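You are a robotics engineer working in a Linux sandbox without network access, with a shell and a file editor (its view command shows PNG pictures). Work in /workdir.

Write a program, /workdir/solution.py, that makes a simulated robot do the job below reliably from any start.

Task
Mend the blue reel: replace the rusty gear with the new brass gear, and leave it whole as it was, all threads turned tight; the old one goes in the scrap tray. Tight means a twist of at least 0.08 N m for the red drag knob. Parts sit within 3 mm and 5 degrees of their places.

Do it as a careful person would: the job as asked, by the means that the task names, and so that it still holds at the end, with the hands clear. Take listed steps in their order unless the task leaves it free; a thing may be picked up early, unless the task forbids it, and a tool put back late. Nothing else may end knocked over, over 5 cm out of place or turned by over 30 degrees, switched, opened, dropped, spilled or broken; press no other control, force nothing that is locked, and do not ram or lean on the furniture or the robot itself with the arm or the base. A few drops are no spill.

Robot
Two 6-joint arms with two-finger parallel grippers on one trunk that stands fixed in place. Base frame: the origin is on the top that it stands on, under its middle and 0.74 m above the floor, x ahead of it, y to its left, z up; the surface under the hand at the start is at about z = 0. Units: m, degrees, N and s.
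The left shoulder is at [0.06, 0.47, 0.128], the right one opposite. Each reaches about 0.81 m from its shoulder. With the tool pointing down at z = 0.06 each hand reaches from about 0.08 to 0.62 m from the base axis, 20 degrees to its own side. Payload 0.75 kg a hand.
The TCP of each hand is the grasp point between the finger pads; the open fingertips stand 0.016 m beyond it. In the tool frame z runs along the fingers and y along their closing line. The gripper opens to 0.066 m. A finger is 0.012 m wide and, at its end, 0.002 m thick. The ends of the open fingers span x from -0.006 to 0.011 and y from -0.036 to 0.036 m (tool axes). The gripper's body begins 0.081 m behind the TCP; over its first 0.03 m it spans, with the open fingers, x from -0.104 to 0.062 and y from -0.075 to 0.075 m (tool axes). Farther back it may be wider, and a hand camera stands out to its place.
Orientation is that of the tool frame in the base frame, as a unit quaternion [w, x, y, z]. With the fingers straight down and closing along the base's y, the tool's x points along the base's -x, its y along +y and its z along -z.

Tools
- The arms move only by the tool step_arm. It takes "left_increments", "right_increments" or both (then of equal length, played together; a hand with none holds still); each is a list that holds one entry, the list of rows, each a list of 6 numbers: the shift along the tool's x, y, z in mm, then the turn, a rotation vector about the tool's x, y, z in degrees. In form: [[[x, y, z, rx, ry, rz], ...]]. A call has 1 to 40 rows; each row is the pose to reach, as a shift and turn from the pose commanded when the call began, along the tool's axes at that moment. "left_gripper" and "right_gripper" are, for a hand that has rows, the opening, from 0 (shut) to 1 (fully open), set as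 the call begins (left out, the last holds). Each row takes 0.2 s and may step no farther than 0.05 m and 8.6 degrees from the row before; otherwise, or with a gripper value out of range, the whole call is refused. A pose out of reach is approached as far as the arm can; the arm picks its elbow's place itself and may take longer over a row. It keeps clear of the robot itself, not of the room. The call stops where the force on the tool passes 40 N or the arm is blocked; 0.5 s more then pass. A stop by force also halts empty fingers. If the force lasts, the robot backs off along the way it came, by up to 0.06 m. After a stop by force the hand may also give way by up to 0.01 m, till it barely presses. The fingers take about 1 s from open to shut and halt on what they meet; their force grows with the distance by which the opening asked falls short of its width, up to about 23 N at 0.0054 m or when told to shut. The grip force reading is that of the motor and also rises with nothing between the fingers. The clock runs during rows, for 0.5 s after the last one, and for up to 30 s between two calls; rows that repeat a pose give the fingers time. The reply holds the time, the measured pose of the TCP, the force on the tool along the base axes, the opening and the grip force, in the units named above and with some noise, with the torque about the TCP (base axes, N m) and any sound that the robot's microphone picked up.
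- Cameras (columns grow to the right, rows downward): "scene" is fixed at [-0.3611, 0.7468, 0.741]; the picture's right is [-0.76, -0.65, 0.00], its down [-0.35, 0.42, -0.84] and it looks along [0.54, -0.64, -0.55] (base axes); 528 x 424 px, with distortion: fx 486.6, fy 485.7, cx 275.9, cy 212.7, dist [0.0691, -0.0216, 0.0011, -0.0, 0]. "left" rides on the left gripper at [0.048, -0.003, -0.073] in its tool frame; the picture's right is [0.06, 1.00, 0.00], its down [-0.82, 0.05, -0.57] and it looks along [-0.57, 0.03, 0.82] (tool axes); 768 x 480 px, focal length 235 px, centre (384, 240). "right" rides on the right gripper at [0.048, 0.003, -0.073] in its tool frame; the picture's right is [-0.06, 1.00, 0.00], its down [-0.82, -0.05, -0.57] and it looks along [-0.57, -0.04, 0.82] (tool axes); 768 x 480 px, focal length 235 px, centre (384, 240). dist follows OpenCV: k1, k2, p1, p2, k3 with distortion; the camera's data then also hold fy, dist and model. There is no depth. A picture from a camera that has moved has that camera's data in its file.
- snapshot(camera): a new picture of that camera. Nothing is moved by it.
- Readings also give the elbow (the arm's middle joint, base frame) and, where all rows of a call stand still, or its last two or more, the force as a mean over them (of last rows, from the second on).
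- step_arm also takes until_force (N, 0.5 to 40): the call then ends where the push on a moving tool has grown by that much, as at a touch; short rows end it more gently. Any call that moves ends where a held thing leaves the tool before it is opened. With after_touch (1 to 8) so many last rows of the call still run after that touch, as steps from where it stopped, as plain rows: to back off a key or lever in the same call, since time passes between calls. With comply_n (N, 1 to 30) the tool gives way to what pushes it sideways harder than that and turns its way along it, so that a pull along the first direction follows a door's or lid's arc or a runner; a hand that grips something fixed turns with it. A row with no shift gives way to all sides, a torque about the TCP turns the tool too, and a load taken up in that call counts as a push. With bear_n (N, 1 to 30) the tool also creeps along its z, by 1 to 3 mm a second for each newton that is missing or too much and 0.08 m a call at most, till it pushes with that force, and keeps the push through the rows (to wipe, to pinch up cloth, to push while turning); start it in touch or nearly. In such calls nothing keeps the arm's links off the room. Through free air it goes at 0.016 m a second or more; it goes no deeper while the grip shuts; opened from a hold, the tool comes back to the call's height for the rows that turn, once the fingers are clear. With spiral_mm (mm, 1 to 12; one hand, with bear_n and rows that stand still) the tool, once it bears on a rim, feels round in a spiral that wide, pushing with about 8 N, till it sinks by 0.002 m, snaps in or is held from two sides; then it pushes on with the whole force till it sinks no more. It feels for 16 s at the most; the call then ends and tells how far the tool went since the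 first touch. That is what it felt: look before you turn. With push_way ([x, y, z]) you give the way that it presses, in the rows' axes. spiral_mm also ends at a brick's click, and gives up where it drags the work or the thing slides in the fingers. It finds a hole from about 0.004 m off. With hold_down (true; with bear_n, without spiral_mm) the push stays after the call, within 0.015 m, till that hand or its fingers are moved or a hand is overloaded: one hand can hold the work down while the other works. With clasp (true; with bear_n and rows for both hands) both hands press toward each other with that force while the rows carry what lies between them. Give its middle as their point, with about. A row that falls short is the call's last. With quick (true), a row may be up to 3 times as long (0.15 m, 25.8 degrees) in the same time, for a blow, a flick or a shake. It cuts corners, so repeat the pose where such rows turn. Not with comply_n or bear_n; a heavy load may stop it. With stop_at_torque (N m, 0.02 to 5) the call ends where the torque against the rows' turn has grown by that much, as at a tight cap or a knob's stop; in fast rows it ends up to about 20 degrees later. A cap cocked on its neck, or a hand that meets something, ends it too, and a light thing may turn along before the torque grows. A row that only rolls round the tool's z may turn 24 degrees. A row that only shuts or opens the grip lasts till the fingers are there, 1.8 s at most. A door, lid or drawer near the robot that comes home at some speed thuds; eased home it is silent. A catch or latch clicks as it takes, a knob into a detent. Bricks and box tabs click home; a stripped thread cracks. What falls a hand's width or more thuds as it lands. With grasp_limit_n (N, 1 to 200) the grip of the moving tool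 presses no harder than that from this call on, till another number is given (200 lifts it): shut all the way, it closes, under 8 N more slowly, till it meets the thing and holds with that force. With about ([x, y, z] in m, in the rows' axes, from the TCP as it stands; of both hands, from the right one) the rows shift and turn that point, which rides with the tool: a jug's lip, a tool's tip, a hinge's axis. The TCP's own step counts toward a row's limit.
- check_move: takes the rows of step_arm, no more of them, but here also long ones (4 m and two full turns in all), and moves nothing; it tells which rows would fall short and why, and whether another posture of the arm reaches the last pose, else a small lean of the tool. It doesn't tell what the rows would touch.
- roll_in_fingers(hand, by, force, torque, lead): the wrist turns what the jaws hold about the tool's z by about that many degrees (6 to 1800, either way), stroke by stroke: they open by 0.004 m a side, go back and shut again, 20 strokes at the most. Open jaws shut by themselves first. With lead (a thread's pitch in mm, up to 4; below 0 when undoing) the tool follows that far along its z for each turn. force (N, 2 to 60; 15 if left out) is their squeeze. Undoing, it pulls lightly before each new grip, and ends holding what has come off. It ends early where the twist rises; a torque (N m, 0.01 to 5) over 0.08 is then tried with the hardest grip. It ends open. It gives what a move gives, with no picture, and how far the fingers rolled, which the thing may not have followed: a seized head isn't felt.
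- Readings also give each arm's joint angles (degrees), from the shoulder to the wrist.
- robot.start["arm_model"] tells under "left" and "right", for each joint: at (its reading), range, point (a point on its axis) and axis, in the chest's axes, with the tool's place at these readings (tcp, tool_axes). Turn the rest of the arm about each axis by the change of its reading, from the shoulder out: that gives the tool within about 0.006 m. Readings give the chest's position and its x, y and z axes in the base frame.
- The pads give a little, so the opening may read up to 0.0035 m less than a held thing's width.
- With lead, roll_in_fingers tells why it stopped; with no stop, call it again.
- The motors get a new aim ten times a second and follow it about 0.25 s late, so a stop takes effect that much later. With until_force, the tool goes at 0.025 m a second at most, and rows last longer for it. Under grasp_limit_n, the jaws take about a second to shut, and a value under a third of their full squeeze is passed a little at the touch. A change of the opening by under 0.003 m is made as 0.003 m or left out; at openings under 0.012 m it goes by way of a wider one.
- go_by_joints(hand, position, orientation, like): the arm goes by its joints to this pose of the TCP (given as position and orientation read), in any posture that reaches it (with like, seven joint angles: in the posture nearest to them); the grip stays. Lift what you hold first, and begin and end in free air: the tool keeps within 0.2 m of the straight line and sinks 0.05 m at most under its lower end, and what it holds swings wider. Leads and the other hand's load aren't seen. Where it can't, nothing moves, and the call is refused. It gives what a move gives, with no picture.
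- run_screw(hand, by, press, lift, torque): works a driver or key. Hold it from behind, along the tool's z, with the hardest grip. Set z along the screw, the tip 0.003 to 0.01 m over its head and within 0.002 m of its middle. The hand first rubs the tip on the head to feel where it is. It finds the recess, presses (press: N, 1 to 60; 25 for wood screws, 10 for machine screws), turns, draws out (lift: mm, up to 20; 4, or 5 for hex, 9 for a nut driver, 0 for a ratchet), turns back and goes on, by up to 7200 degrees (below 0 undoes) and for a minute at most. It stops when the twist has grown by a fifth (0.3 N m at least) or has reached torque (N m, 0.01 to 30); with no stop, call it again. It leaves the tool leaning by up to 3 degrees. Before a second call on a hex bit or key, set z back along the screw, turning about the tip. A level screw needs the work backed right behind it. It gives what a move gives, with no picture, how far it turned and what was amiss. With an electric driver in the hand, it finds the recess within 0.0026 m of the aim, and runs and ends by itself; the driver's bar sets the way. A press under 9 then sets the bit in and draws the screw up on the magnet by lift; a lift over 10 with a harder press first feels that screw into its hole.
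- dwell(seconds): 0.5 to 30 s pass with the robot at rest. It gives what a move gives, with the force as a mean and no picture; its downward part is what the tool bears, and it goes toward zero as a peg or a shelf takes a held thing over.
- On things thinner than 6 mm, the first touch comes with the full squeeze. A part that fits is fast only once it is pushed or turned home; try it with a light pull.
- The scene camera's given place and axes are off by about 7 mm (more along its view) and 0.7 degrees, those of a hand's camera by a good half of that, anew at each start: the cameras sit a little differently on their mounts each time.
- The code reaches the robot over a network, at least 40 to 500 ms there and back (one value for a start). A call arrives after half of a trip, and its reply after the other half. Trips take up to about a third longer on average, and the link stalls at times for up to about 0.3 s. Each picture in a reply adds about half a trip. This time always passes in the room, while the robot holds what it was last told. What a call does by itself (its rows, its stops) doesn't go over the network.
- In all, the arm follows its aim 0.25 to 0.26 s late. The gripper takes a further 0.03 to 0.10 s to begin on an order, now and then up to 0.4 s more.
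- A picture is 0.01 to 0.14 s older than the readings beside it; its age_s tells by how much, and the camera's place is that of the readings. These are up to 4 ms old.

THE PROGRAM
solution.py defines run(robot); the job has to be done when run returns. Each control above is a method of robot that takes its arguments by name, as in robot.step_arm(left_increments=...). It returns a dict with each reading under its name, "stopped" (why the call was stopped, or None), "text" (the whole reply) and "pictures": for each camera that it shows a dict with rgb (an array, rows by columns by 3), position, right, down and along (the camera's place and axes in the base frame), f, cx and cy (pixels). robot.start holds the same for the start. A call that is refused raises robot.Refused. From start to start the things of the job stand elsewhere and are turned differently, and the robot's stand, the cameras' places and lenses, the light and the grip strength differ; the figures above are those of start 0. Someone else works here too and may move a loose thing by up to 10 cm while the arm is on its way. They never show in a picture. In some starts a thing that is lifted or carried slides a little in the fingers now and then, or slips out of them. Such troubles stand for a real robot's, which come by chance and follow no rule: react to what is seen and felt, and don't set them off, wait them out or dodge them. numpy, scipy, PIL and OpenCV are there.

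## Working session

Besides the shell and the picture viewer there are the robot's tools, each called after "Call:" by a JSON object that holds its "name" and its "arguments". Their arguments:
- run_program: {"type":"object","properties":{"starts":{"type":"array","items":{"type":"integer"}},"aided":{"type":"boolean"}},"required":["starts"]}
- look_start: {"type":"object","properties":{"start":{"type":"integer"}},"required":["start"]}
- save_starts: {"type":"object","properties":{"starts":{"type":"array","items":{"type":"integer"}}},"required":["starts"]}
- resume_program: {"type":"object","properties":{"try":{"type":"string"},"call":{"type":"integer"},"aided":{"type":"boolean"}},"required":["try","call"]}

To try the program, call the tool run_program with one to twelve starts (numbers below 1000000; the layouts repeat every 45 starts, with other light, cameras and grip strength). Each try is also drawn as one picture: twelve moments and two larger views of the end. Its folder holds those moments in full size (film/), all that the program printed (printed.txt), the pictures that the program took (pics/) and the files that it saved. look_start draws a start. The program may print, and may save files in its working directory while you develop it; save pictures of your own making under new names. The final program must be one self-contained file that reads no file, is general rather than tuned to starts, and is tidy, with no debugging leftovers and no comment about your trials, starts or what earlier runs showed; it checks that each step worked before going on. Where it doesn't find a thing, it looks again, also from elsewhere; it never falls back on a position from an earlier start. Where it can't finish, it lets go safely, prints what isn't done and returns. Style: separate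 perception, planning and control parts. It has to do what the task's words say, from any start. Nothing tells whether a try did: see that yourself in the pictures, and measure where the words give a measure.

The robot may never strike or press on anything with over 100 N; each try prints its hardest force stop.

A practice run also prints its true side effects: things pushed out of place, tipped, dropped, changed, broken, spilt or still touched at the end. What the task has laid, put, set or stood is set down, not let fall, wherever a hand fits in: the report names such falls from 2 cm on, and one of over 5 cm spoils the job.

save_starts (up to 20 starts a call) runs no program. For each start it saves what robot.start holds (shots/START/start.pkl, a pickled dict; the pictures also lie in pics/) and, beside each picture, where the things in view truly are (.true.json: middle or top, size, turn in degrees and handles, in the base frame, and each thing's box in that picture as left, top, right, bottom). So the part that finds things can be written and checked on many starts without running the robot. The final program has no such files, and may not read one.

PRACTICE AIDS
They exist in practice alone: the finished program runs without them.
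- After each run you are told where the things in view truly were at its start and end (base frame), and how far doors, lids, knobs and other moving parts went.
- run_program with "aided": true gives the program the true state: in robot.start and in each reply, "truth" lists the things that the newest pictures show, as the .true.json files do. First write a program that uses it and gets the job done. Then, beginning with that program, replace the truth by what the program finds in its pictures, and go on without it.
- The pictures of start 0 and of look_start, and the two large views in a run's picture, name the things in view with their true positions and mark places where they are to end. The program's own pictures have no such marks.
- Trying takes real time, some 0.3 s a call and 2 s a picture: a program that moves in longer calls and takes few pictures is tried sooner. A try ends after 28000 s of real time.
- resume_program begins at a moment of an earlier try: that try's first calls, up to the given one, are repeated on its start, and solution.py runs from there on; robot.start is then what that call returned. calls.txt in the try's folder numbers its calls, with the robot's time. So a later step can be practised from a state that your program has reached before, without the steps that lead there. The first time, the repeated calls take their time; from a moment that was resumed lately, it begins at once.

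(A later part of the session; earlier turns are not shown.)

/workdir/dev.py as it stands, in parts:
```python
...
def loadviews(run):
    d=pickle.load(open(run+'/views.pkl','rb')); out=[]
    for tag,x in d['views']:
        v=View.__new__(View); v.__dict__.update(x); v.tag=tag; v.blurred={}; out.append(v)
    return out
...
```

```bash
cd /workdir && cat src/g_job.py; cat tracer.py; cat dev.py; cat tmp/ed.py; cat tmp/lg; ls runs | tail -30; free -m; nproc
```

```text
# =============================================================================
# The job
# =============================================================================

OLD_PARTS = (RUSTY_GEAR, BEARING, SPOOL, KNOB)
NEW_PARTS = (BRASS_GEAR, BEARING, SPOOL, KNOB)


class Repair:
    """The stages of the job. Each looks how things stand, so it can be begun again after a trouble."""

    ATTEMPTS = 8

    def __init__(self, robot):
        self.right, self.left = Worker(robot, 'right'), Worker(robot, 'left')
        self.busy = self.left
        self.scrapped = False

    def use(self, worker):
        """Go on with this hand; the other one is parked first."""
        if worker is not self.busy:
            self.busy.rest()
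            self.busy = worker
        return worker

    def finder(self, part):
        """The hand that knows or finds where the part lies."""
        for worker in sorted((self.right, self.left), key=lambda one: (part not in one.places, part not in one.lost)):
            if part in worker.places or self.use(worker).search(part):
                return self.use(worker)
        for worker in (self.right, self.left):
            worker.shunned.clear()
        raise Trouble(f'the {part.name} is not to be seen')

    def survey(self):
        if self.right.bench is None:
            self.use(self.right).survey()
        self.use(self.left).survey(self.right)
        self.left.spot_anywhere(BRASS_GEAR, [view for view, _ in self.left.bench.sights])

    def unscrew_knob(self):
        right = self.use(self.right)
        if right.see_reel().count == WHOLE:
            right.unscrew_knob()
            if right.see_reel().lift < THREAD - 1.5 * MM:
                raise Trouble('the drag knob has not come loose')

    def strip_reel(self):
        right = self.use(self.right)
        while count := right.see_reel().count:
            part = OLD_PARTS[count - 1]
            right.take_from_shaft(part)
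            if part is RUSTY_GEAR:
                right.put_in_tray()
                self.scrapped = True
            else:
                right.put_aside()

    def scrap_rusty_gear(self):
        if not self.scrapped:
            worker = self.finder(RUSTY_GEAR)
            worker.take_from_bench(RUSTY_GEAR)
            worker.put_in_tray()

    def build_reel(self):
        while (count := self.use(self.right).see_reel().count) < WHOLE:
            part = NEW_PARTS[count]
            worker = self.finder(part)
            worker.see_reel()
            if not worker.take_from_bench(part):
                worker.put_aside()
                worker.take_from_bench(part)
            worker.put_on_shaft()

    def screw_knob_tight(self):
        right = self.use(self.right)
        right.run_knob_down()
        if right.see_reel().lift > 2 * MM:
            raise Trouble('the drag knob has not gone all the way down')
        if not right.tighten_knob():
            raise Trouble('the drag knob is not tight yet')
        if right.see_reel().count < WHOLE:
            raise Trouble('the drag knob is not on the reel')

    def persist(self, stage):
        """Do a stage, beginning it again after each trouble; returns whether it got done."""
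        for attempt in range(self.ATTEMPTS):
            try:
                if attempt:
                    self.busy.recover()
                stage()
                return True
            except Trouble as trouble:
                print(f'Trouble: {trouble}.')
        return False

    def withdraw(self):
        """Leave the work with empty hands clear of everything."""
        if self.busy.load or self.busy.reel is None:
            self.busy.recover()
        self.busy.rest()


def run(robot):
    repair = Repair(robot)
    stages = [('find the reel', repair.survey),
              ('unscrew the drag knob', repair.unscrew_knob),
              ('take the reel apart', repair.strip_reel),
              ('put the rusty gear in the scrap tray', repair.scrap_rusty_gear),
              ('put the reel together with the brass gear', repair.build_reel),
              ('turn the drag knob tight', repair.screw_knob_tight)]
    while stages and repair.persist(stages[0][1]):
        stages.pop(0)
    repair.persist(repair.withdraw)
    print('Not done: ' + '; '.join(name for name, _ in stages) + '.' if stages else 'The reel is mended.')
# development wrapper: logs what the program does
import pickle,time,traceback,functools,glob
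for f in sorted(glob.glob('/workdir/src/[a-y]_*.py')): exec(compile(open(f).read(),f,'exec'))
np.set_printoptions(precision=4,suppress=True,linewidth=220)
class T: f=None; views=[]; stack=[]; clock=0; robot=None; fits=[]; extra={}
def L(*a): print(f'{T.clock:5.0f}',' '*len(T.stack),*a,file=T.f,flush=True)
def short(x):
    if isinstance(x,Part): return x.name
    if isinstance(x,np.ndarray) and x.shape==(4,4): return f'{(x[:3,3]*1e3).round(1)} t{tilt_of(x):.1f}'
    if isinstance(x,np.ndarray) and x.shape==(3,): return str((x*1e3).round(1))
    if isinstance(x,(float,np.floating)): return '%.4g'%x
    if isinstance(x,tuple) and len(x)<4 and not isinstance(x[0],(Ring,Flanks)): return '('+', '.join(map(short,x))+')'
    if isinstance(x,(bool,int,np.bool_,str)) or x is None: return str(x)
    return '.'
def wrap(owner,name,after=None,head=True):
    fn=getattr(owner,name) if owner else globals()[name]
    @functools.wraps(fn)
    def g(*a,**k):
        if head: L('>',name,*map(short,a))
        T.stack.append(name+(':'+a[1].name if len(a)>1 and isinstance(a[1],Part) else ''))
        try: r=fn(*a,**k)
        except Trouble as e: T.stack.pop(); L('!!',name,e); raise
        except BaseException: T.stack.pop(); raise
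        T.stack.pop()
        if after: L('<',name,after(r,*a))
        return r
    setattr(owner,name,g) if owner else globals().__setitem__(name,g)
_note=Hand.note
def note(s,r):
    _note(s,r); T.clock=r.get('clock',T.clock)
    if r.get('stopped'): L('STOP',r['stopped'])
    snd=[l for l in r.get('text','').split('\n') if any(w in l.lower() for w in ('sound','heard','thud','click','crack','short','clear of'))]
    if snd and T.clock: L('SOUND',[x[:200] for x in snd])
Hand.note=note
def look(s):
    r=s.robot.snapshot(camera=s.side); v=View(r['pictures'][s.side],s.joints).correct(s.model); v.id=len(T.views); v.tag=s.side+' '+'/'.join(T.stack); v.gap=s.gap; v.clock=T.clock; v.truth=r.get('truth'); T.views.append(v)
def look(s,look=look):
    look(s); v=T.views[-1]
    for t in v.truth or []:
        if any(n in t['name'] for n in ('gear','spool','knob','tray','blue reel')) and 'bulk' not in t['name']:
            x=np.r_[np.array(t['centre'])*1e3,t['tilt']]
            if np.abs(x-T.extra.get(t['name'],x+9)).max()>3: L('TRUE',t['name'],x); T.extra[t['name']]=x
    return v
Hand.look=look
def err(r,s,*p): return f'{short(s.position)} err {difference(s.pose,[x for x in p if isinstance(x,np.ndarray) and x.shape==(4,4)][-1])[:3].round(1)} gap {s.gap}'
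for m in ('move','travel'): wrap(Hand,m,err,False)
wrap(Hand,'anchor',lambda r,s:s.aim_known,False)
wrap(Hand,'set_gap',lambda r,s,*a:f'{s.gap} {short(s.position)}',False)
wrap(Hand,'roll_by',lambda r,s,*a:f'{r} j7 {s.joints[5]:.0f} twist {s.twist:.3f} gap {s.gap} {short(s.position)}',False)
wrap(Hand,'dip',lambda r,s,c,t:f'stays {(r-t[2])*1e3:.1f} off {((apply(s.pose,c)-t)*1e3).round(1)[:2]}',False)
wrap(Hand,'line_up',lambda r,s,*a:'',False)
def fitlog(r,o,v,*a): T.fits.append(('/'.join(T.stack),[x.id for x in v],a,r)); return f'views {[x.id for x in v]} from {short(a[0])} -> {short(r)}'
for m in ('fit_outlines','search_outlines'): wrap(None,m,fitlog,False)
wrap(None,'calibrate',lambda r,m,v:f'{len(r)} {m.errors.round(1)}',False)
wrap(None,'choose_grasp',lambda r,h,room,part,*a:'none' if r[0] is None else f'{short(r)} spin {h.solve(r[0])[5]:.0f} room {1e3*room.clearance(apply(r[0],hand_hull(part.opening))):.0f}',False)
wrap(None,'choose_place',lambda r,h,room,b,part,leans:f'{short(r)} room {1e3*room.clearance(apply(grasp_pose(part,upright(r[0]),r[1],max(leans)),hand_hull(part.opening))):.0f}',False)
wrap(None,'read_reel',lambda r,*a:r and f'count {r.count} tip {short(r.tip)} axis {short(r.axis)} lift {r.lift*1e3:.1f}',False)
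wrap(Bench,'find_tray',lambda r,*a:short(r),False)
for m,f in list(vars(Worker).items()):
    if callable(f) and m not in ('__init__','look_from','seat_of','room','check_grip','holding','holds','let_go','view_reel','look_round','take_knob'):
        wrap(Worker,m,(lambda r,s,*a:f'held {short(s.held)}') if m in ('grip','see_held') else None)
_run=run
_init=Repair.__init__
def init(s,r): _init(s,r); T.job=s
Repair.__init__=init
def run(robot):
    T.f=open('log.txt','w'); T.views=[]; T.fits=[]; T.stack=[]; T.extra={}; t0=time.time()
    try:
        _run(robot)
        import os
        if os.path.exists('/workdir/after.py'): exec(open('/workdir/after.py').read(),globals())
    except BaseException: L(traceback.format_exc()); print('FAILED',T.clock,traceback.format_exc().splitlines()[-1])
    L('done real',time.time()-t0,'cpu',time.process_time(),'views',len(T.views))
    out=[]
    for v in T.views:
        d={k:x for k,x in v.__dict__.items() if k!='blurred'}; out.append((v.tag,d))
    pickle.dump(dict(views=out,fits=T.fits,start=robot.start),open('views.pkl','wb'))
import pickle,sys,glob,time
for f in sorted(glob.glob('/workdir/src/[a-y]_*.py')): exec(compile(open(f).read(),f,'exec'))
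np.set_printoptions(precision=4,suppress=True,linewidth=200)
def oldviews(run):
    d=pickle.load(open(run+'/log.pkl','rb')); ch=Chain(d['start'],'right'); M=ArmModel(ch)
    return M,[View(l['pic'],np.array(l['read']['right_joint angles'])[ch.moving]) for l in d['log']]
class Rec:
    """development recorder"""
    def __init__(s): s.f=open('log.txt','w'); s.views=[]; s.t0=time.time()
    def __call__(s,*a): print(f'[{time.time()-s.t0:.0f}]',*a,file=s.f,flush=True)
    def mv(s,H,*poses,**kw):
        st=H.move(*poses,**kw); s('move',poses[-1][:3,3],'err',difference(H.pose,poses[-1]).round(2),'F',H.reply[H.side+'_force'],'gap',H.gap,st,H.reply['clock']); return st
    def look(s,H,tag=''):
        v=H.look(); s.views.append((tag,{k:x for k,x in v.__dict__.items() if k!='blurred'})); return v
    def truth(s,H,names=('gear','spool','knob','bearing','cradle')):
        for t in H.reply.get('truth') or []:
            if any(n in t['name'] for n in names): s('   ',t)
    def save(s,**kw): pickle.dump(dict(views=s.views,**kw),open('views.pkl','wb'))
def loadviews(run):
    d=pickle.load(open(run+'/views.pkl','rb')); out=[]
    for tag,x in d['views']:
        v=View.__new__(View); v.__dict__.update(x); v.tag=tag; v.blurred={}; out.append(v)
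    return out
def circ(c,r,z,n=90):
    a=np.linspace(0,2*np.pi,n+1); return np.c_[c[0]+r*np.cos(a),c[1]+r*np.sin(a),z+0*a]
def crop(v,centre,half,size=600,curves=(),rot=True,gain=1.0):
    c=v.project(centre) if len(centre)==3 else np.array(centre); s=size/(2*half); sg=-1 if rot else 1
    A=np.array([[sg*s,0,size/2-sg*s*c[0]],[0,sg*s,size/2-sg*s*c[1]]]); im=cv2.warpAffine(cv2.convertScaleAbs(v.rgb,alpha=gain),A,(size,size),flags=cv2.INTER_CUBIC)
    for k,P in enumerate(curves):
        p=(v.project(P) if P.shape[1]==3 else P)@A[:,:2].T+A[:,2]
        for q in p: cv2.circle(im,tuple(int(x) for x in (q*16).round()),14,[(0,255,255),(255,0,255),(0,255,0),(255,255,255),(0,100,255)][k%5],-1,cv2.LINE_AA,4)
    return im
def sheet(ims,cols,name='tmp/a.png'):
    ims=list(ims)
    while len(ims)%cols: ims.append(ims[0]*0)
    cv2.imwrite('/workdir/'+name,np.vstack([np.hstack(ims[i:i+cols]) for i in range(0,len(ims),cols)])[...,::-1])
def devhand(robot,n,side='right',err=None,bias=None):
    st=pickle.load(open(f'/workdir/shots/{n}/start.pkl','rb')); now=robot.start
    class Fake: start=st
    H=Hand(Fake,side); H.robot=robot
    if err: H.model.errors=pickle.load(open(f'/workdir/runs/{err}/err.pkl','rb'))
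    if side+'_position' in now: H.note(now)
    else: H.note(robot.dwell(seconds=0.5))
    if bias is not None: H.bias=np.array(bias,float)
    H.aim=H.aim_for(H.joints)
    return H
def tr(robot,cam='right',names=('gear','spool','knob','bearing')):
    return [(t['name'],t['centre'],t['size'],t['yaw'],t['tilt'],t['foot_top_z']) for t in robot.snapshot(camera=cam)['truth'] if any(n in t['name'] for n in names)]
def rect(v,c,z,half,size=600,rings=(),gain=1.0):
    u=(np.arange(size)-size/2+.5)*2*half/size; X,Y=np.meshgrid(u,-u)
    p=v.project(np.stack([c[0]+X,c[1]+Y,z+0*X],-1)).astype(np.float32)
    im=cv2.remap(cv2.convertScaleAbs(v.rgb,alpha=gain),p[...,0],p[...,1],cv2.INTER_CUBIC)
    for r in rings:
        for a in np.arange(0,360,10): cv2.circle(im,(int(16*(size/2+r/half*size/2*np.cos(np.radians(a)))),int(16*(size/2+r/half*size/2*np.sin(np.radians(a))))),20,(0,255,255),-1,cv2.LINE_AA,4)
    return im

def curves(lines,v,P):
    foot,rot=P[:3,3],P[:3,:3]
    return [foot+l.probes(unit(v.position-foot)@rot,0,36)[0]@rot.T for l in lines]
def truthof(n):
    return pickle.load(open('/workdir/tmp/truths.pkl','rb'))[n%45]
def whichstart(robot):
    p=np.r_[robot.start['right_position'],robot.start['left_position']]
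    T={t['name']:t for t in robot.start['truth']}; best=[]
    for n,th in enumerate(pickle.load(open('/workdir/tmp/truths.pkl','rb'))):
        best.append(sum(np.abs(np.array(T[k]['centre'])-th[k]['centre']).sum() for k in T if k in th and 'centre' in T[k]))
    return int(np.argmin(best))
def load17(n,s):
    run=f'/workdir/runs/017_start{n}'; d=pickle.load(open(run+'/views.pkl','rb')); A=loadviews(run)
    M=ArmModel(Chain(d['start'],s)); M.errors,pts=pickle.load(open('/workdir/tmp/cal017.pkl','rb'))[n,s]
    return M,[v.correct(M) for v in A if v.tag.startswith((s,'gear' if s=='left' else 'touch'))],pts,d
N17=(1,3,5,10,13,15,18,25,36,40,43,44)
def sub(f,a,b):
    f='/workdir/'+f; s=open(f).read(); assert s.count(a)==1,(f,a[:70],s.count(a)); open(f,'w').write(s.replace(a,b))
def between(f,a,b,new):
    f='/workdir/'+f; s=open(f).read(); i=s.index(a); j=s.index(b,i+1) if b else len(s); open(f,'w').write(s[:i]+new+s[j:])
G='src/a_geometry.py'; V='src/b_views.py'; P='src/c_parts.py'; T='src/c_table.py'; D='src/d_plan.py'; H='src/e_hand.py'; W='src/f_worker.py'; J='src/g_job.py'
#!/bin/bash
grep -v -E "< (line_up|anchor)" /workdir/runs/$1/log.txt | cut -c1-${W:-150} | awk '!(/roll_by/ && /gap 0.06/)' | grep -v "fit_outlines.*0\.0[0-9]*)$"
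019_start13
019_start44
019_start5
020_start0
021_start45
021_start55
021_start58
021_start89
022_start46
022_start47
022_start49
022_start52
022_start55
022_start56
022_start58
022_start89
023_start49
024_start55
025_start46
025_start47
025_start48
025_start50
025_start51
025_start52
025_start53
025_start54
025_start56
025_start57
025_start59
025_start89
               total        used        free      shared  buff/cache   available
Mem:            3984         352        3174          13         683        3632
Swap:              0           0           0
2
```

```bash
cd /workdir && head -12 runs/025_start47/calls.txt | cut -c1-140; wc -l runs/025_start47/calls.txt; awk '{print $2,$3,$4}' runs/025_start47/calls.txt | grep -o -E "step_arm|snapshot|check_move|go_by_joints|dwell" | sort | uniq -c; ls runs/025_start47 runs/025_start47/pics | head -20; du -sh runs; df -h /workdir | tail -1; cat tmp/names.py | head -30
```

```text
1 0.8 s go_by_joints
2 2.8 s step_arm
3 3.6 s go_by_joints
4 6.1 s step_arm
5 6.2 s snapshot
6 8.8 s step_arm
7 8.9 s snapshot
8 11.9 s step_arm
9 12.0 s snapshot
10 15.4 s step_arm
11 15.5 s snapshot
12 17.3 s step_arm
391 runs/025_start47/calls.txt
     33 check_move
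      5 go_by_joints
     78 snapshot
    275 step_arm
runs/025_start47:
calls.txt
film
film.png
log.txt
pics
printed.txt
solution.py
views.pkl

runs/025_start47/pics:
000_left.json
000_left.png
000_right.json
000_right.png
000_scene.json
000_scene.png
006_right.json
006_right.png
008_right.json
3.9G	runs
/dev/vda        252G  5.5G   76G   7% /
import ast,builtins,sys,glob
src=''.join(open(f).read() for f in sorted(glob.glob('/workdir/src/[a-y]_*.py'))); t=ast.parse(src)
defs={n.id for n in ast.walk(t) if isinstance(n,ast.Name) and isinstance(n.ctx,ast.Store)}|{n.name for n in ast.walk(t) if isinstance(n,(ast.FunctionDef,ast.ClassDef,ast.ExceptHandler))}|{n.arg for n in ast.walk(t) if isinstance(n,ast.arg)}|{(a.asname or a.name) for n in ast.walk(t) if isinstance(n,(ast.Import,ast.ImportFrom)) for a in n.names}
used={n.id for n in ast.walk(t) if isinstance(n,ast.Name) and isinstance(n.ctx,ast.Load)}
attrs={n.attr for n in ast.walk(t) if isinstance(n,ast.Attribute) and isinstance(n.ctx,ast.Load)}
own={n.attr for n in ast.walk(t) if isinstance(n,ast.Attribute) and isinstance(n.ctx,ast.Store)}
print('undefined',used-defs-set(dir(builtins))); print('unused',(defs|own)-used-attrs)
print('attrs?',{n.attr for n in ast.walk(t) if isinstance(n,ast.Attribute) and isinstance(n.ctx,ast.Load) and (isinstance(n.value,ast.Name) and n.value.id in('self','hand','bench','worker','right','part','reel','place') or isinstance(n.value,ast.Attribute) and n.value.attr in('hand','bench','busy','left','right','load'))}-defs-own)
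print('long',[i+1 for i,l in enumerate(src.splitlines()) if len(l)>125], len(src.splitlines()))
```

```bash
cd /workdir && W=130 tmp/lg 025_start47 | grep -E "^ *[0-9]+ +(>|TRUE)" | head -90 | cut -c1-90; tail -1 runs/025_start47/log.txt
```

```text
    0  > rest .
    3  > survey .
    6   TRUE brass gear [167. 251.  10.   0.]
    6   TRUE gold spool [155. -50. 133.   0.]
    6   TRUE red drag knob [155. -50. 169.   0.]
    6   TRUE scrap tray [ 146. -258.   11.    0.]
    6   TRUE blue reel [169. -29.  91.   0.]
   42  > rest .
   52  > survey . .
   94  > spot_anywhere . brass gear .
   94   > spot . brass gear . [210. 180. 140.] 0.35
   94  > rest .
  108  > see_reel .
  115  > unscrew_knob .
  115   > see_reel .
  202   > leave_reel .
  206  > see_reel .
  211   TRUE red drag knob [155. -50. 175.   0.]
  214  > see_reel .
  214  > take_from_shaft . drag knob
  214   > see_reel .
  214   > grip . drag knob [157.4 -47.2 170. ] 77.04 0 0.0016
  219  > put_aside .
  219   > set_down . [ 264.1 -170.     6.4] 45
  232  > see_reel .
  238   TRUE red drag knob [ 258. -174.   10.    0.]
  241  > take_from_shaft . spool
  241   > see_reel .
  241   > grip . spool [156.9 -47.4 112.3] 77.1 0 0.0016
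  247  > put_aside .
  247   > set_down . [ 228.1 -374.     6.4] 30
  260  > see_reel .
  267   TRUE spool bearing [155. -49. 125.   0.]
  267   TRUE gold spool [ 222. -378.   26.    0.]
  267   TRUE rusty gear [155. -50. 116.   0.]
  270  > take_from_shaft . bearing
  270   > see_reel .
  270   > grip . bearing [157.  -47.  126.3] 77.33 0 0.0016
  276  > put_aside .
  276   > set_down . [ 276.1 -242.     6.4] 75
  289  > see_reel .
  296   TRUE spool bearing [ 272. -245.    4.    0.]
  297  > take_from_shaft . rusty gear
  297   > see_reel .
  297   > grip . rusty gear [157.4 -46.7 115.3] 77.09 0 0.0016
  308  > put_in_tray .
  308   > find_tray .
  311    TRUE rusty gear [ 157. -229.  223.    5.]
  311   > set_down . [ 153.  -252.    10.4] 66.91
  324   TRUE rusty gear [ 148. -256.   10.    0.]
  324  > see_reel .
  332  > see_reel .
  332  > rest .
  337  > see_reel .
  345  > take_from_bench . brass gear
  345   > examine . brass gear . [161.6 252.7  18. ] t158.0 .
  358   > grip . brass gear [161.7 249.4   4.5] -81.07 22 0.0022
  362  > put_on_shaft .
  362   > thread_on .
  367    > see_held .
  367     TRUE brass gear [153. -47. 199.   1.]
  381   > slide_home . brass gear
  384   > leave_reel .
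  389  > rest .
  394  > see_reel .
  399   TRUE brass gear [155. -50. 116.   0.]
  403  > see_reel .
  403  > take_from_bench . bearing
  403   > examine . bearing . [ 276.6 -240.6   23.9] t180.0 .
  433   > grip . bearing [ 276.8 -242.     6.4] 75 0 0.0022
  437  > put_on_shaft .
  437   > thread_on .
  442    > see_held .
  442     TRUE spool bearing [155. -49. 192.   0.]
  465   > slide_home . bearing
  467   > leave_reel .
  473  > see_reel .
  476   TRUE spool bearing [155. -50. 125.   0.]
  480  > see_reel .
  480  > take_from_bench . spool
  480   > examine . spool . [ 229.4 -374.    56.4] t180.0 .
  495   > grip . spool [ 227.9 -375.1    6.4] 30 0 0.0022
  500  > put_on_shaft .
  500   > thread_on .
  505    > see_held .
  505     TRUE gold spool [157. -50. 216.   1.]
  519   > slide_home . spool
  521   > leave_reel .
  526  > see_reel .
  529   TRUE gold spool [155. -50. 133.   0.]
  776  done real 2124.060856103897 cpu 70.50747031 views 78
```

```bash
cd /workdir && cat > tmp/q.py <<'E'
exec(open('/workdir/dev.py').read())
for run,nm in (('025_start56','bearing'),('025_start46','knob')):
    V=loadviews('/workdir/runs/'+run); last=None
    for v in V:
        for t in v.truth or []:
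            if nm in t['name'] and t['tilt']>20 and str(t['centre'])!=last:
                last=str(t['centre']); print(run,v.id,v.tag[:50],{k:x for k,x in t.items() if k not in('box','boxes')})
print(sorted({t['name'] for v in V for t in v.truth or []}))
E
python3 tmp/q.py 2>&1 | cut -c1-420
```

```text
Traceback (most recent call last):
  File "/workdir/tmp/q.py", line 3, in <module>
    V=loadviews('/workdir/runs/'+run); last=None
  File "<string>", line 20, in loadviews
FileNotFoundError: [Errno 2] No such file or directory: '/workdir/runs/025_start56/views.pkl'
```

```bash
cd /workdir && ls runs/025_start*/views.pkl | tr '\n' ' '; sed -i "s/(('025_start56','bearing'),('025_start46','knob'))/(('025_start46','knob'),)/" tmp/q.py; python3 tmp/q.py 2>&1 | cut -c1-520; grep TRUE runs/025_start56/log.txt | grep bearing; ls runs/025_start56/pics | tail -4
```

```text
runs/025_start46/views.pkl runs/025_start47/views.pkl runs/025_start48/views.pkl runs/025_start50/views.pkl runs/025_start51/views.pkl runs/025_start53/views.pkl runs/025_start54/views.pkl runs/025_start59/views.pkl runs/025_start89/views.pkl 025_start46 69 right see_reel {'name': 'red drag knob', 'centre': [0.154, -0.057, 0.177], 'size': [0.038, 0.038, 0.019], 'yaw': 79.0, 'tilt': 30, 'foot_top_z': [0.157, 0.196]}
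025_start46 72 right run_knob_down/see_reel {'name': 'red drag knob', 'centre': [0.137, 0.22, 0.014], 'size': [0.038, 0.038, 0.019], 'yaw': 106.0, 'tilt': 180, 'foot_top_z': [0.004, 0.023]}
['blue reel', 'brass gear', 'gold spool', 'green bulk line', 'leaflet', 'red drag knob', 'reel cradle', 'rusty gear', 'scrap tray', 'service mat', 'spool bearing', 'surf scrap', 'white bulk line']
  281   TRUE spool bearing [155. -50. 125.   0.]
  311   TRUE spool bearing [ 290. -267.    8.   90.]
415_right.json
415_right.png
417_right.json
417_right.png
```

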